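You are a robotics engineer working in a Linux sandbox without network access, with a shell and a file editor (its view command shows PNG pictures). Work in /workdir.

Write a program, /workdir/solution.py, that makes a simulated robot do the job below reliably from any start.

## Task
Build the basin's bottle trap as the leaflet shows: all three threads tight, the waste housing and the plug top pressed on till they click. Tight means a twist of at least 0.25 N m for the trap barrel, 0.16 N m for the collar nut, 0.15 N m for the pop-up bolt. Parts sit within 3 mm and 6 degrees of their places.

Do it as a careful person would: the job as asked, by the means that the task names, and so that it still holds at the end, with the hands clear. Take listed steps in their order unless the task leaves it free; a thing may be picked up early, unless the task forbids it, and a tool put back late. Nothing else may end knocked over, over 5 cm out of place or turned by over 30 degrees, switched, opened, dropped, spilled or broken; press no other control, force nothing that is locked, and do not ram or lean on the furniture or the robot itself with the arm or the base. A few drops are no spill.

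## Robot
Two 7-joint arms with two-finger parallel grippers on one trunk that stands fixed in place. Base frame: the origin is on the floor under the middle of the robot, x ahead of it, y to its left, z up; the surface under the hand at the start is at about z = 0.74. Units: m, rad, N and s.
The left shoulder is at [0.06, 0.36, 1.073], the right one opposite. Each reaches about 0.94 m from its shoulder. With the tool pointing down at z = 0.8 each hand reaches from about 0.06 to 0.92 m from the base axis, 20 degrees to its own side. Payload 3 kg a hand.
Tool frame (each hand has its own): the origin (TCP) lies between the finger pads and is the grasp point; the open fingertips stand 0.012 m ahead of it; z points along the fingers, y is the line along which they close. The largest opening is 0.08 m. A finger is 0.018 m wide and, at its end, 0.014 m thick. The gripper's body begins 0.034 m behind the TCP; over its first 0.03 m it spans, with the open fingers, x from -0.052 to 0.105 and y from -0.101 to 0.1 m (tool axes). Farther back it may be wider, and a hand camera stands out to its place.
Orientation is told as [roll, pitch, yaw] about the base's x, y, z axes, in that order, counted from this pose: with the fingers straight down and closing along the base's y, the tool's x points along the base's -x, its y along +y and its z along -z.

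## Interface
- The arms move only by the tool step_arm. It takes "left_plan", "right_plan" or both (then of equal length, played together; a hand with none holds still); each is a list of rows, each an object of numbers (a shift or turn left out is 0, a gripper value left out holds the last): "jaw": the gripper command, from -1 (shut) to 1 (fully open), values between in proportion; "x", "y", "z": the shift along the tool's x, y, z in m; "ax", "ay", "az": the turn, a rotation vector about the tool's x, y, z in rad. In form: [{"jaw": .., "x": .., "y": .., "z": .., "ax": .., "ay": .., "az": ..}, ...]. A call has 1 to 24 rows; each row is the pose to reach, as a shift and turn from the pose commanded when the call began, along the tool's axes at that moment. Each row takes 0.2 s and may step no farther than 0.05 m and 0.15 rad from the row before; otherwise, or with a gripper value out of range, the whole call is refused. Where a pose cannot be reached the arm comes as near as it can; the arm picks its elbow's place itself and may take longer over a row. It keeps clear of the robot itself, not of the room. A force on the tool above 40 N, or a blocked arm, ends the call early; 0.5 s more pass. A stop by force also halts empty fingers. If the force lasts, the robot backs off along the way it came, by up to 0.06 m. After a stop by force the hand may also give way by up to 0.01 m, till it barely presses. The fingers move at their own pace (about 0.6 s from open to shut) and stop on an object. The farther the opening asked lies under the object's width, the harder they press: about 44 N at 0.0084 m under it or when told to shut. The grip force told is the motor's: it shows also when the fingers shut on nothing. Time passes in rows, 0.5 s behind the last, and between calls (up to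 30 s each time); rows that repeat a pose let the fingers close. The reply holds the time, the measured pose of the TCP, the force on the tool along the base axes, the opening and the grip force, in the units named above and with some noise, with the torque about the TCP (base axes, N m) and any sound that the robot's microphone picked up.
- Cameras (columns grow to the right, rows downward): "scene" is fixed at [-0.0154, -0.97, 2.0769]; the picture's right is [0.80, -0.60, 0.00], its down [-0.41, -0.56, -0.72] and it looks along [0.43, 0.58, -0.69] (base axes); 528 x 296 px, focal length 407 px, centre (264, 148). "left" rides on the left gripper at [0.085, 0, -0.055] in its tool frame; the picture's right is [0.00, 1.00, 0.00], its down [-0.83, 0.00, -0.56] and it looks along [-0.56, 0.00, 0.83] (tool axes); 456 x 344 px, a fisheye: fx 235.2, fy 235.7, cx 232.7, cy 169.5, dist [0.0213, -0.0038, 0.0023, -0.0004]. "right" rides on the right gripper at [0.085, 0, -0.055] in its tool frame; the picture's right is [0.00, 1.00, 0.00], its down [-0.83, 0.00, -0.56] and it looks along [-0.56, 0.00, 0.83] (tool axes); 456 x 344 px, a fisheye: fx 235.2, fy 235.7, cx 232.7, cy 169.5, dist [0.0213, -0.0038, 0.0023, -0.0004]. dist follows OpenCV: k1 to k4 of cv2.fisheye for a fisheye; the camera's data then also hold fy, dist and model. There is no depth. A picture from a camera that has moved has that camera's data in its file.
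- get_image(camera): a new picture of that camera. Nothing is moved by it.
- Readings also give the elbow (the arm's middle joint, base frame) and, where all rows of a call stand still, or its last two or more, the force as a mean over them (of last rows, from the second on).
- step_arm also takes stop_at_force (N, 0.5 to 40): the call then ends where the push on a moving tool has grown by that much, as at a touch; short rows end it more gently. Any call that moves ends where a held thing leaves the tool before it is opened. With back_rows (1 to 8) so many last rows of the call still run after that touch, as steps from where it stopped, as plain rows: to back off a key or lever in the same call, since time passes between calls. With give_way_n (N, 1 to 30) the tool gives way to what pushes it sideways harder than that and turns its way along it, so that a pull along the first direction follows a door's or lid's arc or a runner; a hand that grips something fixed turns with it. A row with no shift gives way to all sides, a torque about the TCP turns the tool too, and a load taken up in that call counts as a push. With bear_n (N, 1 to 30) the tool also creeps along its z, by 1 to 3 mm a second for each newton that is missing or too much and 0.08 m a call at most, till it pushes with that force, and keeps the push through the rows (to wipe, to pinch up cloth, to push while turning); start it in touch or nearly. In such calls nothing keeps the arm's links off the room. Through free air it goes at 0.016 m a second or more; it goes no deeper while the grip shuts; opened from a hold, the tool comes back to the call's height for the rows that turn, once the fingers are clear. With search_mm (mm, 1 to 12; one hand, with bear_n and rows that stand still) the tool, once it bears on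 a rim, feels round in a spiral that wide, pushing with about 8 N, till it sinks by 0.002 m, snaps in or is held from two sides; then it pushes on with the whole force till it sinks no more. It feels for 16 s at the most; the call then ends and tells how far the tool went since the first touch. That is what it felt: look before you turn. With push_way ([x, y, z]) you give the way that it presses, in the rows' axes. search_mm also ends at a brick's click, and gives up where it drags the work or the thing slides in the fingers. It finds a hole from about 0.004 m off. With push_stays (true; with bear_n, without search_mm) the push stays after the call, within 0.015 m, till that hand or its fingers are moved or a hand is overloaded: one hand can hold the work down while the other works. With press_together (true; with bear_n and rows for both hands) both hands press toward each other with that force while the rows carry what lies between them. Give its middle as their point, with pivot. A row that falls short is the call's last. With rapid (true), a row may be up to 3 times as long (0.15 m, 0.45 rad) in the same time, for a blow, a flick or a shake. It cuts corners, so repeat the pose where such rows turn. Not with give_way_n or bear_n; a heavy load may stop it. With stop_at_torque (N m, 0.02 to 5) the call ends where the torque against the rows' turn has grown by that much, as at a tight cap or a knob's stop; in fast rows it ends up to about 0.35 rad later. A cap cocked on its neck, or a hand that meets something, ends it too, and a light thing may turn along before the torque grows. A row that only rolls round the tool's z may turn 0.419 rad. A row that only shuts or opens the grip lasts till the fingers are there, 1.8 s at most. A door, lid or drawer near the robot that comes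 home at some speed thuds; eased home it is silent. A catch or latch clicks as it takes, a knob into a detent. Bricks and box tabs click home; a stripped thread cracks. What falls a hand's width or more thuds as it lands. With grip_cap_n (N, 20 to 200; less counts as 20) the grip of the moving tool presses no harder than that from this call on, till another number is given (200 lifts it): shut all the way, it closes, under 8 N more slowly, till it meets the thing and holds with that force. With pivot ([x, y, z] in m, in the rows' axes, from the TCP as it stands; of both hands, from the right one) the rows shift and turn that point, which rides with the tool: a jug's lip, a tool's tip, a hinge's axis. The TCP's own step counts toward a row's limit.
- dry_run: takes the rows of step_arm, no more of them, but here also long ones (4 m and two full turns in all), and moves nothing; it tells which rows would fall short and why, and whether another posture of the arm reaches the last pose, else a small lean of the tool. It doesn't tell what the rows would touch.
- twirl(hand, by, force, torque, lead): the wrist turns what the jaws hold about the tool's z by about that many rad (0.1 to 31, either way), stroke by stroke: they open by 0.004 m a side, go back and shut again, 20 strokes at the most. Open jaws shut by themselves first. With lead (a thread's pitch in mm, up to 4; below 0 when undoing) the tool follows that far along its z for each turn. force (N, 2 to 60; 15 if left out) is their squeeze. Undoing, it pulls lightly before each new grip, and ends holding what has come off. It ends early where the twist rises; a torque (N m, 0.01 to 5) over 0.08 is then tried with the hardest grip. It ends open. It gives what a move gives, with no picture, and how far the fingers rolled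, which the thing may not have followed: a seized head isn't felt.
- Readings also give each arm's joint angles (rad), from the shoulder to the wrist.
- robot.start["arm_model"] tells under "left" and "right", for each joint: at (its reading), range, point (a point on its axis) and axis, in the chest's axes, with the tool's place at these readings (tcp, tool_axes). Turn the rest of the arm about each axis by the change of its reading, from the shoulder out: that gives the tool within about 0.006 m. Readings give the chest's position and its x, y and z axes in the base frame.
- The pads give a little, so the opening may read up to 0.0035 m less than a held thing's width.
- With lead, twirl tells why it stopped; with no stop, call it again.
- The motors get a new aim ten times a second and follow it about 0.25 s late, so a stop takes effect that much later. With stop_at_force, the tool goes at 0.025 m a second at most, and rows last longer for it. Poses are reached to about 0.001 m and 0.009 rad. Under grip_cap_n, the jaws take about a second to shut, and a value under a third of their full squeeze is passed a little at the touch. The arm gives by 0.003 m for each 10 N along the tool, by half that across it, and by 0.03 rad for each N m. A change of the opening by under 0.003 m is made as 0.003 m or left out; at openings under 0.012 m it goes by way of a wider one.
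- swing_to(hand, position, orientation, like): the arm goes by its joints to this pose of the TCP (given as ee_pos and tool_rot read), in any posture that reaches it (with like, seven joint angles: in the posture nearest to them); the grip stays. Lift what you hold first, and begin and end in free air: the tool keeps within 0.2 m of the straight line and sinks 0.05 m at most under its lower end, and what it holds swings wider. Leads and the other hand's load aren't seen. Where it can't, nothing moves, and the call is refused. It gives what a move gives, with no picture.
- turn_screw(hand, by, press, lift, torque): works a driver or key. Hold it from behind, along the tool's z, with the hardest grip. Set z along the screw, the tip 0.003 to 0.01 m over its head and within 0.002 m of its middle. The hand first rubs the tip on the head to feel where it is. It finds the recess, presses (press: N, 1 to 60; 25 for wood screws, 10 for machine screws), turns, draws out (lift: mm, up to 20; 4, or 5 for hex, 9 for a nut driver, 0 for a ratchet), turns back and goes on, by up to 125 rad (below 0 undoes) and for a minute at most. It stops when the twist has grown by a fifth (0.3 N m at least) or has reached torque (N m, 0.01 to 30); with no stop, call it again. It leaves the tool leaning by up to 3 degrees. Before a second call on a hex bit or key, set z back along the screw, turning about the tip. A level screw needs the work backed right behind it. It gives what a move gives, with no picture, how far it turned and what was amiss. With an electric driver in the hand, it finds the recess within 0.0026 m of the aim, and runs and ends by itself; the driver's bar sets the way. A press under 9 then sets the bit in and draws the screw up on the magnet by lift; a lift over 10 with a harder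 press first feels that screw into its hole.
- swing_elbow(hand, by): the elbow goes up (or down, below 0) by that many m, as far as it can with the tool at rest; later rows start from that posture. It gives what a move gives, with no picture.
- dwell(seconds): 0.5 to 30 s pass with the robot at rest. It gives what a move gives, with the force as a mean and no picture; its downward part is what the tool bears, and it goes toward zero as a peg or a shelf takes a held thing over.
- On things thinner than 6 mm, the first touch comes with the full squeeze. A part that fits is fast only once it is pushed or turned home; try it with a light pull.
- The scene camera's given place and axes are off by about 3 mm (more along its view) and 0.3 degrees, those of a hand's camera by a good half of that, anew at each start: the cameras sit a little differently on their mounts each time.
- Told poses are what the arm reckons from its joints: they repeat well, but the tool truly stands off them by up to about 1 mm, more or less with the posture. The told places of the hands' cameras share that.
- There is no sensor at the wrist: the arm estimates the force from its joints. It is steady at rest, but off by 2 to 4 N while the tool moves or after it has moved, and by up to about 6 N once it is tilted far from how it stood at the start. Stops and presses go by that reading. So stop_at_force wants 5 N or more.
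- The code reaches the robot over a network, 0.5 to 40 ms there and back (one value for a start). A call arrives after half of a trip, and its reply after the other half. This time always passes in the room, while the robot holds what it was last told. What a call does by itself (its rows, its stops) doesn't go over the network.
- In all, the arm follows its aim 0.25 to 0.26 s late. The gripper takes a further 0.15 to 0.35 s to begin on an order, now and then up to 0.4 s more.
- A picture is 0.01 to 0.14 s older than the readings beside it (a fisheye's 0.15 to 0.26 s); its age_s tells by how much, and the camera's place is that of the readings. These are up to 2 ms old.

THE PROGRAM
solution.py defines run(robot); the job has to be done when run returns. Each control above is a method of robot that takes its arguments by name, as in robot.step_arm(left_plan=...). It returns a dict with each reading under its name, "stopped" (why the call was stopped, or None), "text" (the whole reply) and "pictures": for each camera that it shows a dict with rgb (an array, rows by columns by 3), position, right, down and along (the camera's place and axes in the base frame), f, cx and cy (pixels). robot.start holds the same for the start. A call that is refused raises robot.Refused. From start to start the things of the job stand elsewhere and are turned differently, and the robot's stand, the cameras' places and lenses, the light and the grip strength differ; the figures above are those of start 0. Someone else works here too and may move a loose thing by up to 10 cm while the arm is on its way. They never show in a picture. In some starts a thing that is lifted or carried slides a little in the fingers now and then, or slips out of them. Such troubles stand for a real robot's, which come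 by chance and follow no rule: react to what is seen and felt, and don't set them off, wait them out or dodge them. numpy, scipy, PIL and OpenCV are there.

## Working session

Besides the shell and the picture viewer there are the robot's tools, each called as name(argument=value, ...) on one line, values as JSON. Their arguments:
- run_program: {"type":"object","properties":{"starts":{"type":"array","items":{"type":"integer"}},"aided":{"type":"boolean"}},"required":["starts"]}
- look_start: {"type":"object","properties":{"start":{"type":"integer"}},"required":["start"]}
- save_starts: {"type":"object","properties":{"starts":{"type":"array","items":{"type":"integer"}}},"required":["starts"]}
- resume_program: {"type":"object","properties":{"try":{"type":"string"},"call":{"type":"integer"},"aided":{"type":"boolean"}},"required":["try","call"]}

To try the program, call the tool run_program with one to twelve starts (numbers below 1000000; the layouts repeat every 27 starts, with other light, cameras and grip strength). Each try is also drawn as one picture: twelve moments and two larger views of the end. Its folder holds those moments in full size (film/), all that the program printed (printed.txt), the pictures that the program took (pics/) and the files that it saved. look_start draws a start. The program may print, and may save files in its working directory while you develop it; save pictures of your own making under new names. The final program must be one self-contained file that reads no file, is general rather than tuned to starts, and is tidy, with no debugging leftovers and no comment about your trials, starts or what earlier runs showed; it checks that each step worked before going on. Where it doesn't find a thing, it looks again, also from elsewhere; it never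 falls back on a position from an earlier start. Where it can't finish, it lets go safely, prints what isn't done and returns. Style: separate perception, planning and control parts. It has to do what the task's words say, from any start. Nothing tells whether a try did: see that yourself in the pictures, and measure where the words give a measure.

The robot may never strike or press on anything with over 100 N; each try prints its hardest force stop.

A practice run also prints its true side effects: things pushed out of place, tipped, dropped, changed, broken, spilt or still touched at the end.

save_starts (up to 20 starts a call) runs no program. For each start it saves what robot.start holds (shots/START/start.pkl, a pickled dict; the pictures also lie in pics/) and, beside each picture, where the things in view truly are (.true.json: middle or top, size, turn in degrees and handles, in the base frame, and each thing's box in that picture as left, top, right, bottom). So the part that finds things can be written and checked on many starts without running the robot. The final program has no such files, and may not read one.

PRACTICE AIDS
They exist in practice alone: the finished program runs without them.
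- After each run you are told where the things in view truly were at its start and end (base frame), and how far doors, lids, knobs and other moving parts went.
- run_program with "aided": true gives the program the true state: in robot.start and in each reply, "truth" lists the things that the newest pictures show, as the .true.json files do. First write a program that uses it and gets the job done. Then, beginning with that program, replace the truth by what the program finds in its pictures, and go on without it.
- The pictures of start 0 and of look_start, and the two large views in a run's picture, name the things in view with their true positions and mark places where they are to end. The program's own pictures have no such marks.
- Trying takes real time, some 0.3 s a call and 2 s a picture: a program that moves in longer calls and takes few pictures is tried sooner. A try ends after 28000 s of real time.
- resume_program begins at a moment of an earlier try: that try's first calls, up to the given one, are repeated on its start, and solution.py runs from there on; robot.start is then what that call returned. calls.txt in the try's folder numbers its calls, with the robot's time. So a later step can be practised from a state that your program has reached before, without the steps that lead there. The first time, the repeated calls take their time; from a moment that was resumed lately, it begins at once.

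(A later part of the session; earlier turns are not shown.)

```bash
cd /workdir && cat src/20_shapes.py
```

```text
# ======================================================================
# The things of the job
# ======================================================================

# The outlet's height on the barrel, and the angle by which it dips to the floor when the barrel lies.
OUTLET_HEIGHT, OUTLET_DIP = 0.037, 0.165
SHAPES = {
    "board": Slab(),
    "peg": Shape("wood", Lathe([(0, 0, 0), (12.5, 0, .5), (12.5, 21, .5), (0, 21, 0)])),
    "socket": Shape("wood", Lathe([(4.5, 0, 0), (13, 0, .5), (13, 20, .5), (4.5, 20, 1)])),
    "holder": Shape("wood", Lathe([(29, 0, 0), (45, 0, .5), (45, 19.7, .3), (43, 22, .3), (29, 22, .5)])),
    "holder with base": Shape("wood", Lathe([
        (0, 0, 0), (45, 0, .5), (45, 19.7, .3), (43, 22, .3), (28, 22, .3), (28, 42, .2), (25.1, 42, 0), (25.1, 55, 0),
        (24.3, 56, .5), (22.5, 56, 1), (22.5, 4, .3), (0, 4, 0)])),
    "base": Shape("white", Lathe([
        (0, 0, 0), (28.1, 0, 0), (28, 42, .2), (25.1, 42, 0), (25.1, 55, 0), (24.3, 56, .5),
        (22.5, 56, 1), (22.5, 4, .3), (0, 4, 0)])),
    "sieve": Shape("green", Lathe([
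        (0, 0, 0), (20.2, 0, 0), (20.2, 21, 0), (21, 21, 0), (21, 24.5, 1), (18.2, 24.5, 1), (18.2, 3, 0), (4, 3, 0),
        (4, 57, 0), (3, 58, .3), (0, 58, 0)])),
    "stem": Shape("green", Lathe([(0, 36, 0), (4, 36, 0), (4, 57, 0), (3, 58, .3), (0, 58, 0)])),
    "seal": Shape("blue", Lathe([(25.4, .6, 0), (28.9, 0, 0), (29, 4.8, .3), (25.3, 4.8, .3)])),
    "barrel": Shape("white", Lathe([
        (26.2, 0, 1), (28.5, 0, .5), (29.1, .6, 0), (29, 12.3, 0), (27.4, 12.6, .2), (27.4, 55.2, .2), (24.3, 58, .2),
        (20.2, 58, .3), (20.2, 71.2, 0), (19.3, 72, .5), (17.9, 72, 1), (17.9, 54, .3), (24, 54, 0), (24, 14, 0),
        (26, 14, 0)]), Lathe([
            (13, 23, 0), (15.8, 23, 0), (15.8, 54, .1), (16.9, 54, .2), (16.9, 63, 0), (15.9, 64, .5), (13, 64, 1)],
            Pose(OUTLET_HEIGHT * Z, axes_from(X, Y)))),
    "tube": Shape("neutral", Lathe([(13, 0, 1), (15, 0, .3), (16, 1, 0), (16, 97, 0), (15, 98, .3), (13, 98, 1)])),
    "washer": Shape("red", Lathe([(16.6, .1, 0), (19.6, .1, 0), (19.6, 6.8, .3), (16.6, 6.8, .3)])),
    "nut": Shape("white", Lathe([
        (21, 0, 1), (25, 0, .5), (24.9, 20.1, 0), (24.1, 21, .5), (16.3, 21, 1), (16.3, 20.5, 0), (21, 18, 0)])),
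    "housing": Shape("white", Lathe([
        (16.5, 0, 1), (20, 0, .5), (20, 14, 0), (25, 14, 0), (28.1, 18.2, 0), (28.1, 37.3, .5), (27.6, 37.8, 0),
        (22.6, 37.8, .3), (22.6, 42, .5), (20.6, 42, 1), (20.6, 18, 0), (16.5, 18, 0)])),
    "gasket": Shape("black", Lathe([(23.6, .7, 0), (28.9, .3, 0), (28.9, 6, .2), (23.4, 6, .2)])),
    "flange": Shape("neutral", Lathe([
        (5.5, 0, 0), (19, 0, .3), (19, 15.8, 0), (29.5, 15.8, 0), (29.5, 16.2, .3), (27, 19, .5), (17.9, 19, 1),
        (16.5, 2.8, .2), (5.1, 2.8, 1)])),
    "bolt": Shape("brass", Lathe([
        (0, 0, 0), (2.7, 0, .3), (3.8, 1.5, 0), (3.8, 12, 0), (10, 12, .3), (10.8, 13, .3), (10.8, 47.5, .3),
        (10, 48.5, .3), (3.7, 48.5, 0), (3.7, 59, 0), (2.9, 60, .3), (0, 60, 0)])),
    "plug": Shape("neutral", Lathe([
        (5.2, 0, 1), (14.8, 0, .5), (14.8, 11.5, 0), (28.3, 11.5, .5), (29, 12.3, 0), (29, 16.6, 0), (29, 17, .3),
        (22, 18.8, 0), (12, 20.4, 0), (0, 21, 0), (0, 11, 0), (4, 11, 0)])),
}

# Places on the board, from the holder in its middle.
FIXTURES = {"holder": (0, 0, 0), "peg": (0.06, 0.32, 0), "socket": (-0.07, -0.315, 0)}
RAILS = ((-0.068, 0.135), (-0.068, -0.225))
DISC = (0.06, -0.14)
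RAILS_HALF, RAILS_Z = np.array([0.036, 0.02]), BOARD_Z + 0.009

# How a thing may rest, the likeliest first: the tilt of its axis in degrees.
RESTS = {
    "base": (0, 90), "seal": (0,), "sieve": (0, 90), "washer": (0,), "gasket": (0,), "bolt": (90,),
    "barrel": (93, 103, 0), "housing": (0, 90, 180), "nut": (0, 180, 90), "flange": (0, 180, 56), "tube": (0, 90),
    "plug": (0, 180, 24),
}

# The leaflet's steps. Heights are those of the part's foot over the board: where it ends, where it comes
# to rest when it is only put on, and where it may first meet a rim. It is aimed at the axis of its taker,
# and has gone in if the hand stops no more than the slack too high.
Step = namedtuple("Step", "seat rest entry taker slack")
STEPS = {
    "base": Step(0.0, 0.0, 0.022, "holder", 0.005),
    "sieve": Step(0.004, 0.004, 0.056, "base", 0.001),
    "seal": Step(0.042, 0.042, 0.056, "base", np.inf),
    "barrel": Step(0.047, 0.053, 0.056, "base", 0.0018),
    "tube": Step(0.062, 0.062, 0.119, "barrel", 0.003),
    "washer": Step(0.119, 0.119, 0.160, "tube", np.inf),
    "nut": Step(0.109, 0.115, 0.160, "tube", 0.0025),
    "housing": Step(0.144, 0.145, 0.160, "tube", 0.003),
    "gasket": Step(0.182, 0.182, 0.186, "housing", np.inf),
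    "flange": Step(0.174, 0.174, 0.186, "housing", 0.0),
    "bolt": Step(0.163, 0.170, 0.177, "flange", 0.0026),
    "plug": Step(0.212, 0.213, 0.223, "bolt", 0.003),
}
# With these parts the fingertips have to stay over a rim, at this height; let go, the part slides down the rest.
FINGER_STOPS = {"sieve": 0.0615, "seal": 0.056, "washer": 0.160, "gasket": 0.186, "flange": 0.1935}

# Threads: the pitch, the twist asked for, the squeeze under which the fingers slip at about twice that,
# and the part that the other hand holds against it.
Thread = namedtuple("Thread", "pitch twist squeeze counter")
THREADS = {
    "barrel": Thread(0.002, 0.25, 29, "base"),
    "nut": Thread(0.002, 0.16, 24, "barrel"),
    "bolt": Thread(0.00125, 0.15, 42, "housing"),
}
RINGS = ("seal", "washer", "gasket")
CLICKS = ("housing", "plug")

# Where the fingers take a part: its width there and the height of their lowest corner over its foot.
HOLDS = {
    "base": (0.056, 0.028), "sieve": (0.008, 0.048), "seal": (0.0036, 0.002), "barrel": (0.040, 0.0605),
    "tube": (0.032, 0.074), "washer": (0.0048, 0.0038), "nut": (0.050, 0.0105), "housing": (0.056, 0.018),
    "gasket": (0.0059, 0.0022), "flange": (0.059, 0.0095), "bolt": (0.022, 0.0325), "plug": (0.058, 0.0045),
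}
HOLDS_UPSIDE_DOWN = {
    "nut": (0.05, 0.004), "housing": (0.056, 0.005), "flange": (0.038, 0.005), "plug": (0.0296, 0.0115),
}
# The opening with which the fingertips press a part home.
PRESS_OPENINGS = {"seal": 0.0525, "washer": 0.0345, "gasket": 0.048, "housing": 0.032, "plug": 0.0}


def squared(name, pose):
    """The same pose with a round part's x axis turned to point up, so that the fingers can close level."""
    if SHAPES[name].round and 0.03 < pose.tilt < np.pi - 0.03:
        return Pose(pose.t, axes_from(pose.axis, Z))
    return pose


def upright(pose):
    return Pose(pose.t, axes_from(Z, pose.R[:, 0]))


def end_for_end(name, pose):
    return pose.turned(np.pi * pose.R[:, 0], pose(SHAPES[name].middle))


def as_before(name, last, pose):
    """The tube's ends look alike: lying, its top is taken to point as it last did, or away from where it stood."""
    away = last.axis + 5 * (pose(SHAPES[name].middle) - last.t) * (1, 1, 0)
    return end_for_end(name, pose) if name == "tube" and pose.tilt > 0.8 and pose.axis @ away < 0 else pose


def is_upside_down(name, pose):
    return name in HOLDS_UPSIDE_DOWN and pose.tilt > 2.4


class World:
    """Where the board and the parts are, as last seen, and which parts are built in."""

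    def __init__(self):
        self.board, self.things, self.built = None, {}, []

    def changed(self, **things):
        """A copy in which these things lie elsewhere or, with None, are left out."""
        world = copy.copy(self)
        world.things = {name: pose for name, pose in {**self.things, **things}.items() if pose is not None}
        return world

    def set_board(self, board):
        self.board = board
        self.things.update({name: Pose(board(np.array(place, float))) for name, place in FIXTURES.items()})

    def floor(self, points, margin=0.0):
        """The height of what lies under the points: the table, the board or the rails on it."""
        if self.board is None:
            return np.full(points.shape[:-1], BOARD_Z)
        p = self.board.local(points)
        height = np.full(points.shape[:-1], TABLE_Z)
        for (x, y), half, top in [((0, 0), BOARD_HALF, BOARD_Z), *((at, RAILS_HALF, RAILS_Z) for at in RAILS)]:
            height[(np.abs(p[..., 0] - x) < half[0] + margin) & (np.abs(p[..., 1] - y) < half[1] + margin)] = top
        return height

    def credit(self, points):
        """How much a find counts at each point: not at all off the table's front or within the leaflet's easel,
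        and less just before the leaflet, whose drawings look like the parts."""
        if self.board is None:
            return np.ones(points.shape[:-1])
        x, y, _ = np.moveaxis(self.board.local(points), -1, 0)
        before_leaflet = (x > 0.138) & (y > -0.37) & (y < 0.16)
        return np.where(before_leaflet, 0.72 * (x < 0.19), x > -BOARD_HALF[0] - 0.06)

    def depth_in_floor(self, name, pose):
        """How deep a part's body would stick in its floor. One that is level is borne under its middle."""
        skin, level = pose(SHAPES[name].body), abs(pose.axis[2]) > 0.999
        floor = self.floor(pose(SHAPES[name].middle[None])) if level else self.floor(skin, -0.003)
        return (floor - skin[:, 2]).max()

    def lay(self, name, pose):
        """Notes a loose part's pose: upright if it nearly is, and raised out of its floor if it was seen too low."""
        if pose.tilt < 0.035:
            pose = pose.turned(np.cross(pose.axis, Z), pose(SHAPES[name].middle))
        self.things[name] = squared(name, pose.shifted(np.clip(self.depth_in_floor(name, pose), 0, 0.005) * Z))

    def others(self, *names):
        return [(name, pose) for name, pose in self.things.items() if name not in names]

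    def middle(self, name):
        return self.things[name](SHAPES[name].middle)

    def top(self, name):
        return self.things[name](SHAPES[name].skin)[:, 2].max()

    def stands_plainly(self, name):
        """Whether a part stands upright and well within the board."""
        pose = self.things[name]
        return pose.tilt < 0.1 and (BOARD_HALF - np.abs(self.board.local(pose.t)[:2])).min() > 0.01

    def trap_top(self):
        return max(self.top(name) for name in ("holder", *self.built))

    def loose(self):
        return [name for name in STEPS if name in self.things and name not in self.built]

    def with_trap(self, change):
        """A copy in which the change of pose is made to all the parts that are built in."""
        return self.changed(**{name: change(self.things[name]) for name in self.built})

    def change_trap(self, change):
        self.things.update(self.with_trap(change).things)

    def before(self, name):
        """A copy in which all the steps before this part's are done."""
        world = self.changed()
        world.built = list(STEPS)[:list(STEPS).index(name)]
        for earlier in world.built:
            if earlier not in self.built:
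                world.things[earlier] = world.place_for(earlier, STEPS[earlier].seat)
        return world

    def place_for(self, name, height):
        """The upright pose at this height over the board on the axis of the part that takes this one."""
        taker = STEPS[name].taker
        return Pose(self.things[taker](SHAPES[taker].height * Z)).at_height(BOARD_Z + height)

    def stood_up(self, name):
        """The upright pose that a part would have if it were stood up about the place where it is held."""
        height = (HOLDS[name][1] + PAD_HALF) * Z
        return Pose(self.things[name](height) - height)

    def is_at_trap(self, pose):
        return np.linalg.norm((pose.t - self.board.t)[:2]) < 0.03

    def aside(self, name):
        """How far a part's middle is from the trap's axis."""
        return np.linalg.norm((self.middle(name) - self.board.t)[:2])

    def proud(self, name):
        """How far a part stands over its seat."""
        return self.things[name].t[2] - BOARD_Z - STEPS[name].seat

    def is_put_on(self, name):
        """Whether a part sits on the trap, straight and as deep as it goes without being pressed or turned.

        The trap has play in the holder, so a part that has gone deep into its taker may stand farther off.
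        """
        step, pose = STEPS[name], self.things[name]
        off = np.linalg.norm((pose.t - self.place_for(name, 0).t)[:2])
        if name in RINGS:
            straight = off < 0.005 and pose.tilt < 0.33
            high_side = (SHAPES[name].radius - 0.003) * np.sin(pose.tilt)
            highest = step.entry - 0.001 - high_side if name == "washer" else max(step.entry - 0.002, step.rest + 0.004)
        else:
            straight = off < (0.006 if step.entry > step.rest + 0.005 else 0.003) and pose.tilt < 0.12
            highest = step.rest + 0.0035
        return straight and step.seat - 0.004 < pose.t[2] - BOARD_Z < highest
```

```bash
cd /workdir && grep -n "^def \|^class \|    def " src/30_perception.py src/40_planning.py && sed -n '/def fit_slid/,/^def fit_lean/p' src/30_perception.py && sed -n '/def hanging_grasps/,/^def \|^    def /p' src/40_planning.py && sed -n '/def press_poses/,/^    def [a-oq-z]/p' src/40_planning.py
```

```text
src/30_perception.py:21:class View:
src/30_perception.py:26:    def __init__(self, picture, hand, tool, opening, mounts):
src/30_perception.py:44:    def camera(self):
src/30_perception.py:47:    def seen_from(self, frame):
src/30_perception.py:53:    def project(self, points):
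src/30_perception.py:60:    def slopes(self, points):
src/30_perception.py:64:    def _sight_range(self):
src/30_perception.py:83:    def spots(self, points):
src/30_perception.py:90:    def shows(self, points):
src/30_perception.py:93:    def _keep(self, key, make):
src/30_perception.py:98:    def features(self, tinted):
src/30_perception.py:104:    def edge_maps(self, tinted):
src/30_perception.py:106:        def make():
src/30_perception.py:121:    def colour_map(self, colour):
src/30_perception.py:123:        def make():
src/30_perception.py:131:    def find_edges(self, pixels, normals, reach, tinted):
src/30_perception.py:149:class Contour:
src/30_perception.py:152:    def __init__(self, view, name, pose, others=(), spacing=3.0, clipped=True):
src/30_perception.py:171:def fit(things, views, spreads, others=(), reaches=(4, 3, 2, 1.5, 1.5), calibrate=False):
src/30_perception.py:216:def colour_share(name, pose, views, shifts=STILL, others=()):
src/30_perception.py:231:def edge_score(name, pose, views, shifts=STILL, turns=STILL, others=(), spacing=3.0):
src/30_perception.py:244:def colour_factor(share):
src/30_perception.py:248:def lattice(steps, counts):
src/30_perception.py:254:def sharpen(name, pose, views, others, shift, twist):
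src/30_perception.py:266:def likeliest(name, poses, shifts, views, others=()):
src/30_perception.py:273:def settle(name, guess, views, others, spread=FREE, known=False):
src/30_perception.py:287:def refit(name, guess, views, world):
src/30_perception.py:307:def either_way(name, pose, views, world):
src/30_perception.py:312:    def merit(found):
src/30_perception.py:322:def fit_held(name, guess, views):
src/30_perception.py:329:def fit_slid(name, guess, views):
src/30_perception.py:345:def fit_on_trap(name, views, world):
src/30_perception.py:367:def fit_lean(views, world):
src/30_perception.py:375:def thread_ripple(pose, view):
src/30_perception.py:392:def best_views(views, point, count):
src/30_perception.py:398:def resting_poses(name, tilt):
src/30_perception.py:409:def nearest_rest(name, pose):
src/30_perception.py:419:def dropped(name, pose, world):
src/30_perception.py:426:def is_possible(name, pose, world):
src/30_perception.py:436:def patches(name, rest, views, world, low, high):
src/30_perception.py:459:def guesses_in(name, rests, patch):
src/30_perception.py:474:def search(name, views, world, low, high, tilts=None, refuted=lambda pose: False):
src/30_perception.py:501:def find_board(views, low, high):
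src/30_perception.py:515:def calibrate(views, world):
src/40_planning.py:27:def box_skin(boxes, spacing):
src/40_planning.py:41:def hand_probes(opening, load=None):
src/40_planning.py:50:def hand_distance(points, tool, opening):
src/40_planning.py:61:def pointing(spin, pitch=0.0):
src/40_planning.py:66:def lean_and_spin(R):
src/40_planning.py:72:def blend(a, b, share, laps=0):
src/40_planning.py:79:def leg_between(a, b, laps=0):
src/40_planning.py:86:def within_reach(tool, shoulder):
src/40_planning.py:92:def detours(start, goal, shoulder):
src/40_planning.py:111:class Kinematics:
src/40_planning.py:114:    def __init__(self, model, chest):
src/40_planning.py:121:    def chain(self, joints):
src/40_planning.py:131:    def solve(self, tools):
src/40_planning.py:153:def grasp_at(centre, spin, pitch, width, gap, short=0.0, cost=0.0):
src/40_planning.py:159:def top_grasp(name, spin, pitch, gap=0.006, short=0.0):
src/40_planning.py:167:def upright_grasps(name, pitches, shorts=(0.0,)):
src/40_planning.py:180:def placing_grasps(name):
src/40_planning.py:190:def shifting_grasps(name, pose):
src/40_planning.py:223:def hanging_grasps(name, pose):
src/40_planning.py:234:def inverted_grasps(name):
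src/40_planning.py:244:def counter_grasps(name):
src/40_planning.py:252:def longest_run(flags):
src/40_planning.py:262:class Planner:
src/40_planning.py:265:    def __init__(self, start):
src/40_planning.py:270:    def setbacks(self, hand, way):
src/40_planning.py:276:    def room(world, points, radii, near=(), other_hand=None):
src/40_planning.py:293:    def easel_depth(world, points, radii):
src/40_planning.py:301:    def hand_room(self, world, tools, opening, near=(), other_hand=None, load=None):
src/40_planning.py:310:    def arm_costs(self, world, hand, tools):
src/40_planning.py:320:    def costs(self, world, hand, ways, opening, near=(), other_hand=None, slack=0.0):
src/40_planning.py:338:    def pick_costs(self, world, hand, name, grasps):
src/40_planning.py:354:    def put_costs(self, world, hand, name, grasp, targets, slack=0.0):
src/40_planning.py:361:    def carry(self, world, name, grasps, targets):
src/40_planning.py:379:    def free_spots(self, world, name, count=4):
src/40_planning.py:401:    def resting_targets(self, world, name, R):
src/40_planning.py:415:    def spots_for(self, world, hand, name, grasp, rested, planned):
src/40_planning.py:425:    def handover(self, world, giver, name, given):
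src/40_planning.py:439:    def to_trap(self, world, name):
src/40_planning.py:445:    def to_free_spot(self, world, name):
src/40_planning.py:459:    def will_be_blocked(self, world, name):
src/40_planning.py:468:    def sweep(self, world, hand, name, other_hand=None, hover=HOVER):
src/40_planning.py:486:    def side_grasps(self, world, name):
src/40_planning.py:504:    def counter(self, world, name):
src/40_planning.py:518:    def outlet_turn(self, world, name):
src/40_planning.py:532:    def press_poses(self, world, name, tried=()):
src/40_planning.py:540:        def aim(tool):
src/40_planning.py:552:    def viewpoints(self, world, point, distance, other_hand=None, pitches=(0, -18, 18, 34), bearings=(0.0,)):
src/40_planning.py:571:    def routes(self, world, hand, start, goal, opening, load=None, near=(), other_hand=None):
src/40_planning.py:605:def other(hand):
src/40_planning.py:609:def release_opening(grasp):
src/40_planning.py:613:def stop_height(name, held):
def fit_slid(name, guess, views):
    """Fits a held part that may have slid and swung between the pads; views and poses are as in fit_held.

    A ring that is held by its wall may have tipped any way.
    """
    views = [view.seen_from(views[0].tool) for view in views]
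    if name in RINGS:
        swung = [guess.turned(swing, 0.01 * Z) for swing in lattice([0.1 * X, 0.1 * Y], (7, 6))]
        shifts, spread = lattice(0.001 * np.eye(3), (2, 1, 3)), (0.001, 0.001, 0.001, 0.04, 0.04, 0.008)
    else:
        swung = [guess.turned(angle * Y, PAD_CENTRE * Z) for angle in np.arange(-0.7, 0.71, 0.05)]
        shifts = lattice([0.001 * X, 0.001 * Z], (16, 11)) + 0.008 * Z
        shifts, spread = shifts[np.linalg.norm(shifts, axis=1) < 0.019], (0.002, 0.0004, 0.002, 0.004, 0.05, 0.008)
    return settle(name, likeliest(name, swung, shifts, views)[1], views, (), spread, known=True)


def fit_on_trap(name, views, world):
    """Fits a part that should sit on the trap's axis, at any height that it may have there and turned any way."""
    step, others, seat = STEPS[name], world.others(name), world.place_for(name, STEPS[name].seat)
    name = "stem" if name == "sieve" else name
    shifts = lattice([0.001 * X, 0.001 * Y, Z], (2, 2, 0))
    shifts = np.concatenate([shifts + z * Z for z in np.arange(0, step.entry - step.seat + 0.003, 0.0015)])
    guesses = [seat] if SHAPES[name].round else spun(seat, np.arange(0, 2 * np.pi, 0.07))
    starts = likeliest(name, guesses, shifts, views, others)
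    best = max((settle(name, start, views, others, ON_TRAP, known=True) for start in starts), key=itemgetter(0))
    if best[0] < SURE:
        starts = [starts[1], starts[1].at_height(BOARD_Z + step.entry)]
        if name in RINGS:
            high = seat.at_height(BOARD_Z + step.entry - 0.006)
            hanging = [high.turned(0.01 / SHAPES[name].radius * heading(spin), high.t) for spin in SPINS]
            starts.append(likeliest(name, hanging, lattice(0.0015 * np.eye(3), (2, 2, 2)), views, others)[1])
        for start in starts:
            askew = settle(name, sharpen(name, start, views, others, 0.003, 0.16), views, others, known=True)
            if askew[0] > 1.25 * best[0]:
                best = askew
    return best[0] * (colour_share(name, best[1], views, others=others)[0] > 0.35), best[1]


def fit_lean(views, world):
def hanging_grasps(name, pose):
    """Grasps by the high side of a ring that hangs askew on a rim, with the fingertips just over that rim."""
    shape, width, uphill, grasps = SHAPES[name], HOLDS[name][0], axes_from(pose.axis, Z)[:, 0], []
    wall = pose(shape.middle) + (shape.radius - width / 2) * uphill
    for side, pitch in product((-np.pi / 2, np.pi / 2), np.radians([0, -8, 8, -16, 16])):
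        height = BOARD_Z + STEPS[name].entry + 0.0015 + PAD_HALF * (np.cos(pitch) + abs(np.sin(pitch)))
        grasp = grasp_at([*wall[:2], height], azimuth(uphill) + side, pitch, width, 0.0052, cost=7 * abs(pitch))
        grasps.append(grasp._replace(tool=pose.inverse() @ grasp.tool))
    return grasps


def inverted_grasps(name):
    def press_poses(self, world, name, tried=()):
        """Poses for pressing on a part's top with the fingertips: (cost, hand, tool) for each.

        They are cheaper across the ways that were tried, and with a finger on the high side of a part that is askew.
        """
        pose, options = world.things[name], []
        top, askew = pose(SHAPES[name].height * Z), np.cross(Z, pose.axis)

        def aim(tool):
            return 2 * sum(abs(tool.R[:, 1] @ t.R[:, 1]) for t in tried) + 12 * abs(tool.R[:, 1] @ askew)

        for hand, pitch in product(HANDS, np.radians([0, -7, 7, -14, 14])):
            tip = np.array([-PAD_HALF * np.sign(pitch), 0, 0.012])
            tools = [Pose(top - pointing(spin, pitch) @ tip, pointing(spin, pitch)) for spin in SPINS]
            ways = [[tool.shifted(0.003 * Z), tool.shifted(HOVER * Z)] for tool in tools]
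            costs = self.costs(world.changed(**{name: None}), hand, ways, PRESS_OPENINGS[name], world.built)
            options += [(cost + 8 * abs(pitch) + aim(tool), hand, tool)
                        for cost, tool in zip(costs, tools) if np.isfinite(cost)]
        return options

    def viewpoints(self, world, point, distance, other_hand=None, pitches=(0, -18, 18, 34), bearings=(0.0,)):
```

```bash
cd /workdir && sed -n 1,12p src/30_perception.py && sed -n 248,328p src/30_perception.py && sed -n 1,26p src/40_planning.py && sed -n 153,222p src/40_planning.py && sed -n 439,458p src/40_planning.py && sed -n 605,616p src/40_planning.py && cat devtail.py
```

```text
# ======================================================================
# Perception
# ======================================================================

SURE, DOUBTFUL = 0.56, 0.36
# The trap's own rims bear out some parts even where they are missing; these need a higher score there.
SEEN_ON_TRAP = {"tube": 0.5, "washer": 0.42, "nut": 0.44, "housing": 0.45, "flange": 0.58, "plug": 0.48}
TINTED = ("green", "blue", "red", "brass")
STILL = np.zeros((1, 3))
# How far a fit may shift and turn a thing: a loose one, one on its floor, one that rests level there,
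def lattice(steps, counts):
    """Vectors that are sums of whole multiples of the steps, up to the counts either way."""
    multiples = np.stack(np.meshgrid(*[np.arange(-n, n + 1) for n in counts]), axis=-1)
    return multiples.reshape(-1, len(counts)) @ np.array(steps)


def sharpen(name, pose, views, others, shift, twist):
    """Tries poses round a guess, twice and finer the second time; shift and twist are the first steps."""
    for scale, spacing in ((1.0, 7.0), (0.4, 5.0)):
        turns = lattice(pose.R.T * twist * scale, (2, 2, 0) if SHAPES[name].round else (2, 1, 1))
        shifts = lattice(np.eye(3) * shift * scale, (3, 3, 2) if scale == 1 else (2, 2, 2))
        score = edge_score(name, pose, views, shifts, turns, others, spacing)
        score *= 1 - 0.01 * np.linalg.norm(turns, axis=1)[:, None] / twist
        k, m = np.unravel_index(score.argmax(), score.shape)
        pose = pose.turned(turns[k], pose(SHAPES[name].middle)).shifted(shifts[m])
    return pose


def likeliest(name, poses, shifts, views, others=()):
    """Of all these poses with all these shifts, the one that the edges bear out best: unshifted and shifted."""
    scores = np.array([edge_score(name, pose, views, shifts, others=others)[0] for pose in poses])
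    k, m = np.unravel_index(scores.argmax(), scores.shape)
    return poses[k], poses[k].shifted(shifts[m])


def settle(name, guess, views, others, spread=FREE, known=False):
    """Fits one thing from a guess. Returns how well the pictures bear the result out, and the pose.

    The colour counts less for a thing that is known to be there, since the hand may shade it.
    """
    poses, met = fit({name: guess}, views, {name: spread}, others, (3, 2.5, 2, 1.5, 1.5))
    pose = poses[name]
    edges = max(edge_score(name, pose, views, others=others)[0, 0], 0)
    colour = max(colour_factor(colour_share(name, pose, views)[0]), 0.7 * known)
    if SHAPES[name].round:
        pose = Pose(pose.t, axes_from(pose.axis, guess.R[:, 0]))
    return float(np.sqrt(met[name] * edges * colour)), pose


def refit(name, guess, views, world):
    """Fits a loose part near where it was last seen, and sets it on its floor if the pictures allow that."""
    shape, others = SHAPES[name], world.others(name)
    starts = (guess, sharpen(name, guess, views, others, 0.002, 0.06))
    score, pose = max((settle(name, start, views, others, known=True) for start in starts), key=itemgetter(0))
    middle, level = pose(shape.middle), nearest_rest(name, pose)
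    sight = sum(unit(middle - view.camera.t) for view in views)
    choices = [(level, FLAT)] * int(pose.gap(Pose(R=level))[1] < 0.2) + [(pose.R, GROUNDED)]
    for R, spread in choices:
        rest = Pose(middle - R @ shape.middle, R)
        lift = world.depth_in_floor(name, rest)
        if -0.006 < lift < 0.012:
            found = settle(name, rest.shifted(lift * sight / min(sight[2], -0.5)), views, others, spread, known=True)
            skin = found[1](shape.skin)
            if (found[0] > np.interp(lift, (0.001, 0.0025, 0.007), (0.9, 0.75, 0.6)) * score
                    and (world.floor(skin, -0.004) - skin[:, 2]).max() < 0.0035):
                return found
    return score, pose


def either_way(name, pose, views, world):
    """The fit of a pose or that of its reverse, whichever explains more of the pictures' edges.

    The reverse lies end for end; the barrel's has the outlet on the other side.
    """
    def merit(found):
        return found[0] * sum(Contour(view, name, found[1]).weights.sum() for view in views) ** 0.3

    if name == "barrel":
        reverse = Pose(pose.t, nearest_rest(name, pose.turned(np.pi * pose.axis, pose.t)))
    else:
        reverse = end_for_end(name, pose)
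    return max((refit(name, way, views, world) for way in (pose, reverse)), key=merit)


def fit_held(name, guess, views):
    """Fits a held part near the guess. The first view is the holding hand's; poses are in that tool's frame."""
    views, across = [view.seen_from(views[0].tool) for view in views], 0.001 if name in RINGS else 0.0004
    score, pose = settle(name, guess, views, (), (0.0007, across, 0.0007, 10 * across, 0.03, 0.008), known=True)
    return score, guess.toward(pose, 0.5)




# ======================================================================
# Planning
# ======================================================================

DOWN = np.diag([-1.0, 1.0, -1.0])
HOVER, SIDE_HOVER, OVER_TRAP, OVERSHOOT = 0.05, 0.075, 0.022, 0.004
# The wrist lies so far behind the TCP, and can be at most so far from the shoulder.
WRIST, ARM_LENGTH = 0.207, 0.815
CAMERA = Pose([0.085, 0, -0.055], axes_from([-0.56, 0, 0.83], Y))
BODY_BOXES = [(-0.019, 0.019, -0.101, 0.101, -0.06, -0.034), (-0.03, 0.03, -0.101, 0.101, -0.1, -0.06),
              (-0.052, -0.028, -0.016, 0.016, -0.075, -0.04), (0.03, 0.08, -0.01, 0.01, -0.095, -0.068),
              (0.078, 0.105, -0.013, 0.013, -0.08, -0.048)]
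FINGER_BOXES = [(-0.009, 0.009, 0.0, 0.014, -0.007, 0.012), (-0.009, 0.009, 0.001, 0.02, -0.02, -0.007),
                (-0.009, 0.009, 0.003, 0.028, -0.034, -0.02)]

# How a hand holds a part: the tool's pose in the part's frame, the width held and the opening on the way in.
Grasp = namedtuple("Grasp", "tool width opening cost")
Carry = namedtuple("Carry", "cost hand grasp targets")
# A clockwise sweep of a hand round an upright part; first is the tool's pose at its start, from the part's foot.
Sweep = namedtuple("Sweep", "cost hand first angle")
# How one hand holds the trap, lifted so far, while the other twists a part on it.
Counter = namedtuple("Counter", "cost hand grasp lift sweep")


def grasp_at(centre, spin, pitch, width, gap, short=0.0, cost=0.0):
    """A grasp with the pads' middle at the centre, or so much short of it."""
    tool = Pose(centre, pointing(spin, pitch)).backed(PAD_CENTRE + short)
    return Grasp(tool, width, min(width + 2 * gap, 0.08), cost)


def top_grasp(name, spin, pitch, gap=0.006, short=0.0):
    """A grasp at the height at which a part can be held as it is put into the trap."""
    width, lowest = HOLDS[name]
    centre = (lowest + PAD_HALF * (abs(np.cos(pitch)) + abs(np.sin(pitch))) - short * np.cos(pitch)) * Z
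    cost = 1.2 * abs(pitch) + 150 * short + (0.006 - gap) * 200 + (pitch < -0.6)
    return grasp_at(centre, spin, pitch, width, gap, short, cost)


def upright_grasps(name, pitches, shorts=(0.0,)):
    """Grasps from all round a part, with the hand pitched by each of these degrees. Rings are taken by their wall."""
    if name not in RINGS:
        return [top_grasp(name, *choice) for choice in product(SPINS, np.radians(pitches), (0.006, 0.0032), shorts)]
    grasps, offset = [], SHAPES[name].radius - HOLDS[name][0] / 2
    for spin, pitch, side in product(SPINS, np.radians(pitches), (-1, 1)):
        grasp = top_grasp(name, spin, pitch, 0.0052)
        deeper = min(PAD_HALF * abs(np.sin(pitch)), HOLDS[name][1] - 0.0015)
        shift = side * offset * grasp.tool.R[:, 1] - deeper * Z
        grasps.append(grasp._replace(tool=grasp.tool.shifted(shift), cost=7 * abs(pitch)))
    return grasps


def placing_grasps(name):
    """The grasps with which a part may be put on upright."""
    if name in RINGS:
        return upright_grasps(name, (0, -5, 5, -10, 10, -15, 15, -21, 21))
    grasps = upright_grasps(name, (0, -8, 8, -16, 16, -26, 26, 38))
    if name not in ("flange", "plug"):
        grasps += upright_grasps(name, (52, 65, 78, 90), (0, 0.0035, 0.0065))
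    return grasps


def shifting_grasps(name, pose):
    """Other grasps for a part that rests in this pose; they only serve to take it to where there is room."""
    shape, grasps = SHAPES[name], []
    if is_upside_down(name, pose):
        return inverted_grasps(name)
    if pose.tilt < 0.7:
        grasps = upright_grasps(name, (-22, 22, -32, 32, -42, 42, -52, 52))
        higher = {"housing": 0.01, "tube": 0.01, "nut": 0.004}.get(name)
        return grasps + [g._replace(tool=g.tool.shifted(higher * Z), cost=g.cost + 0.5) for g in grasps if higher]
    if name == "barrel":
        for spin, pitch in product((np.pi / 2, -np.pi / 2), np.radians([90, 75, 105, -90, -75, -105])):
            grasps.append(grasp_at(0.005 * Z, spin, pitch, 0.058, 0.005, cost=3.0))
        for spin, pitch in product(SPINS, np.radians([90, 70, -90, -70])):
            grasp = grasp_at(0.052 * Z, spin, pitch, 0.033, 0.005, cost=2.5)
            grasps.append(grasp._replace(tool=shape.lathes[1].frame @ grasp.tool))
        return grasps + upright_grasps(name, np.outer((1, -1), (65, 78, 90, 103)).ravel(), (0, 0.0035))
    if name == "bolt":
        across = Pose(shape.middle, axes_from(-X, Z) @ turn(np.pi * X))
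        for spin, pitch in product((np.pi / 2, -np.pi / 2), np.radians([0, -15, 15, -30, 30, -45, 45])):
            lowest = -0.009 + PAD_HALF * (abs(np.cos(pitch)) + abs(np.sin(pitch)))
            grasp = grasp_at(lowest * Z, spin, pitch, shape.height, 0.005, cost=2.0)
            grasps.append(grasp._replace(tool=across @ grasp.tool))
    places = [(shape.height * share, 2 * shape.radius, 0.0) for share in (0.35, 0.5, 0.65)]
    if name == "bolt":
        places += [(0.013, 0.022, 1.5), (0.047, 0.022, 1.5), (0.0, 0.008, 3.0), (0.06, 0.008, 3.0)]
        places += [(-0.0025, 0.008, 4.0), (0.0625, 0.008, 4.0)]
    spins = np.radians([roll + side for roll in (0, 12, -12, 24, -24) for side in (0, 180)])
    pitches = np.radians([side * pitch for pitch in (90, 77, 103, 64, 116, 51, 129) for side in (-1, 1)])
    for (height, width, cost), spin, pitch, short in product(places, spins, pitches, (0, 0.004, 0.0075)):
        grasps.append(grasp_at(height * Z, spin, pitch, width, 0.0045 - short / 5, short, cost + 200 * short))
    return grasps


    def to_trap(self, world, name):
        """The best way to take a part from where it rests straight onto the trap."""
        grasps = placing_grasps(name)
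        height = stop_height(name, grasps[0].tool.inverse()) + OVERSHOOT * (name in RINGS)
        return self.carry(world, name, grasps, spun(world.place_for(name, height)))

    def to_free_spot(self, world, name):
        """The best way to take a part to where there is room: standing if it can, else as it rests now."""
        pose, carry = world.things[name], None
        if name in RINGS and world.is_at_trap(pose):
            carry = self.carry(world, name, hanging_grasps(name, pose), self.resting_targets(world, name, pose.R))
        if carry:
            return carry._replace(targets=[])
        if 0 in RESTS[name]:
            carry = self.carry(world, name, placing_grasps(name), self.resting_targets(world, name, np.eye(3)))
        for lift in (0.0, 0.005):
            carry = carry or self.carry(world, name, shifting_grasps(name, pose), [
                target.shifted(lift * Z) for target in self.resting_targets(world, name, nearest_rest(name, pose))])
        return carry

def other(hand):
    return HANDS[1 - HANDS.index(hand)]


def release_opening(grasp):
    return 0.0125 if grasp.width < 0.01 else min(grasp.width + 0.009, grasp.opening)


def stop_height(name, held):
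    """The height over the board at which a part's foot stops as it is lowered; held is its pose in the hand."""
    corners = np.array([(x, 0, 0.012) for x in (-PAD_HALF, PAD_HALF)])
    return max(STEPS[name].rest, FINGER_STOPS.get(name, 0) - held.local(corners)[:, 2].min())


# ---- dev ----
import pickle, traceback, functools
_S=dict(n=0,saved=[],depth=0,rig=None,truth={},t0=time.time()); _F=open('log.txt','w')
_TN={'hair sieve':'sieve','base seal':'seal','dip tube':'tube','tube washer':'washer','waste gasket':'gasket','strainer flange':'flange','trap barrel':'barrel','collar nut':'nut','waste housing':'housing','pop-up bolt':'bolt','plug top':'plug','trap base':'base'}
def _f(x):
    if isinstance(x,Pose): return f'<{x.t[0]*1000:.1f} {x.t[1]*1000:.1f} {x.t[2]*1000:.1f} t{np.degrees(x.tilt):.1f} x{np.degrees(azimuth(x.R[:,0])):.0f}>'
    if isinstance(x,(float,np.floating)): return f'{x:.4g}'
    if isinstance(x,np.ndarray): return str(np.round(x,4).tolist())
    if isinstance(x,Carry): return f'Carry({x.cost:.1f} {x.hand} {_f(x.grasp)})'
    if isinstance(x,Grasp): return f'G{_f(x.tool)}w{x.width}'
    if isinstance(x,(tuple,list)): return '('+' '.join(map(_f,x))+')' if len(x)<7 else f'[{len(x)}]'
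    if isinstance(x,View): return f'v{x.k}'
    if isinstance(x,(str,int,bool,np.bool_)) or x is None: return str(x)
    return '.'
def _log(*a):
    r=_S['rig']; _F.write(f"{_S['n']:4d} {r.readings['time_s'] if r else 0:6.0f} "+' '*_S['depth']+' '.join(map(_f,a))+'\n'); _F.flush()
_print=print
def print(*a): _log('PRINT',*a); _print(f"[{_S['n']}]",*[str(x)[:170] for x in a])
def _tr(n):
    t=_S['truth'].get(n)
    return f"TRUTH {t['centre']} t{t['tilt']} y{t['yaw']}" if t else ''
def _trace(owner,name,after=None,enter=True):
    f=owner[name] if isinstance(owner,dict) else getattr(owner,name)
    def g(*a,**k):
        args=a if isinstance(owner,dict) else a[1:]
        if enter: _log(name,*args)
        _S['depth']+=1; t=time.process_time()
        try: r=f(*a,**k)
        finally: _S['depth']-=1
        t=time.process_time()-t
        if not enter: _log(name,*args,'->',r,after(a,r) if after else '',f'cpu{t:.0f}' if t>2 else '')
        return r
    owner.__setitem__(name,g) if isinstance(owner,dict) else setattr(owner,name,g)
_call=Rig.call
def _c(self,control,**k):
    _S['n']+=1; _S['rig']=self; r=_call(self,control,**k)
    if r.get('stopped') and 'as was asked' not in r['stopped']: _log('STOPPED',r['stopped'])
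    for l in r['text'].split('\n'):
        if 'heard' in l or 'fall short' in l: _log('TEXT',l[:220])
    return r
Rig.call=_c
_look=Rig.look
def _l(self,hand):
    v=_look(self,hand); v.k=len(_S['saved']); R=self.readings
    _S['truth']={_TN[t['name']]:t for t in R.get('truth') or [] if t['name'] in _TN}
    _S['saved'].append(dict(name=str(_S['n']),cam=hand,pic=R['pictures'][hand],truth=R.get('truth'),read={k:x for k,x in R.items() if k.startswith(hand)},
        things={k:(p.t,p.R) for k,p in _S['job'].world.things.items()},built=list(_S['job'].world.built),mounts={h:(m.t,m.R) for h,m in self.mounts.items()}))
    return v
Rig.look=_l
def _mid(a,r):
    if r[1] is None: return ''
    off=SHAPES[a[0]].middle+(0.0175*X if a[0]=='barrel' else 0); return f'mid{_f(r[1](off))} '+_tr(a[0])
def _held(a,r):
    off=SHAPES[a[0]].middle+(0.0175*X if a[0]=='barrel' else 0); d=a[1].gap(r[1]); return f'd{_f(r[1].t-a[1].t)} a{d[1]:.3f} mid{_f((a[2][0].tool@r[1])(off))} '+_tr(a[0])
G=globals()
for n in('refit','fit_on_trap','search'): _trace(G,n,_mid,False)
_trace(G,'fit_held',_held,False); _trace(G,'fit_slid',_held,False); _trace(G,'thread_ripple',None,False)
_trace(Rig,'feel',lambda a,r:f'at{_f(a[0].pose(a[1]))} F{_f(a[0].force(a[1]))}',False)
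_trace(Rig,'grip',lambda a,r:f"w{a[0].width(a[1])} f{a[0].readings[a[1]+'_finger_force']}",False)
_trace(Rig,'push',lambda a,r:f'z{a[0].pose(a[1]).t[2]:.4f} F{_f(a[0].force(a[1]))}',False)
_trace(Rig,'strains',None,False); _trace(Hands,'sink',None,False); _trace(G,'fit_lean',None,False); _trace(Rig,'swing')
for n in('to_trap','to_free_spot','outlet_turn'): _trace(Planner,n,None,False)
for n in('travel','_leave','take','let_go','lower','press','wind','twist','pass_over','hook_over','hold_as'): _trace(Hands,n)
for n in('survey','relocate','find','inspect','look_at'): _trace(Scout,n)
for n in('recover','move_aside','set_down','put_on','press_on','turn_part','tighten','hold_trap','release_trap','turn_over','straighten','check_last_step'): _trace(Job,n)
_trace(Scout,'sees_taker_risen',None,False)
_srisen=Scout.sees_taker_risen
def _sr(self,*a):
    s0=G['settle']
    def s1(*b,**k):
        r=s0(*b,**k); _log('settle',b[0],b[1],len(b[2]),'->',r[0],_tr(b[0])); return r
    G['settle']=s1
    try: return _srisen(self,*a)
    finally: G['settle']=s0
Scout.sees_taker_risen=_sr
_trace(Scout,'aim_at',lambda a,r:_f(a[0].world.things[a[1]])+_tr(a[1]),False)
_install=Job.install
def _i(self,name):
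    _log('=====',name,f"real{time.time()-_S['t0']:.0f} cpu{time.process_time():.0f}"); _dump(self); return _install(self,name)
_tighten=Job.tighten
def _t(self,name): _dump(self); return _tighten(self,name)
Job.tighten=_t
def _dump(self):
    w=self.world; P=lambda p:(p.t,p.R)
    pickle.dump(dict(things={k:P(p) for k,p in w.things.items()},board=P(w.board),built=w.built,mounts={h:P(m) for h,m in self.rig.mounts.items()},done=self.done,fastened=self.fastened,at_work=self.hands.at_work,inspected=set(self.scout.close_views),start=_S['start'],n=_S['n'],readings={k:x for k,x in self.rig.readings.items() if k not in('pictures','truth')}),open(f"state{_S['n']}.pkl",'wb'))
Job.install=_i
def run(robot):
    st=pickle.load(open(RESUME,'rb')) if RESUME else None
    if st:
        for k,x in {**st['readings'],**st['start']}.items(): robot.start.setdefault(k,x)
    _S['start']={k:robot.start[k] for k in('arm_model','chest position','chest axes')}
    job=_S['job']=Job(robot); _S['rig']=job.rig
    try:
        try:
            if st:
                w=job.world; w.board=Pose(*st['board']); w.things.update({k:Pose(*p) for k,p in st['things'].items()}); w.built+=st['built']; job.done+=st['done']; job.fastened|=st.get('fastened',set())
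                job.rig.mounts.update({h:Pose(*p) for h,p in st['mounts'].items()}); job.hands.at_work.update(st['at_work']); job.scout.close_views.update({k:[] for k in st['inspected']}); _S['n']=st['n']
                if 'EXTRA' in G: EXTRA(job)
                for name in STEPS:
                    if name not in job.done: job.attempt(lambda:job.build_up_to(name),f'fitting the {name}')
            else: job.build()
        except Setback as s: print(f'Stopping: {s}')
        job.finish()
    except Exception: _print(traceback.format_exc()[-900:]); _log(traceback.format_exc())
    finally: pickle.dump(_S['saved'],open('saved.pkl','wb'))
```

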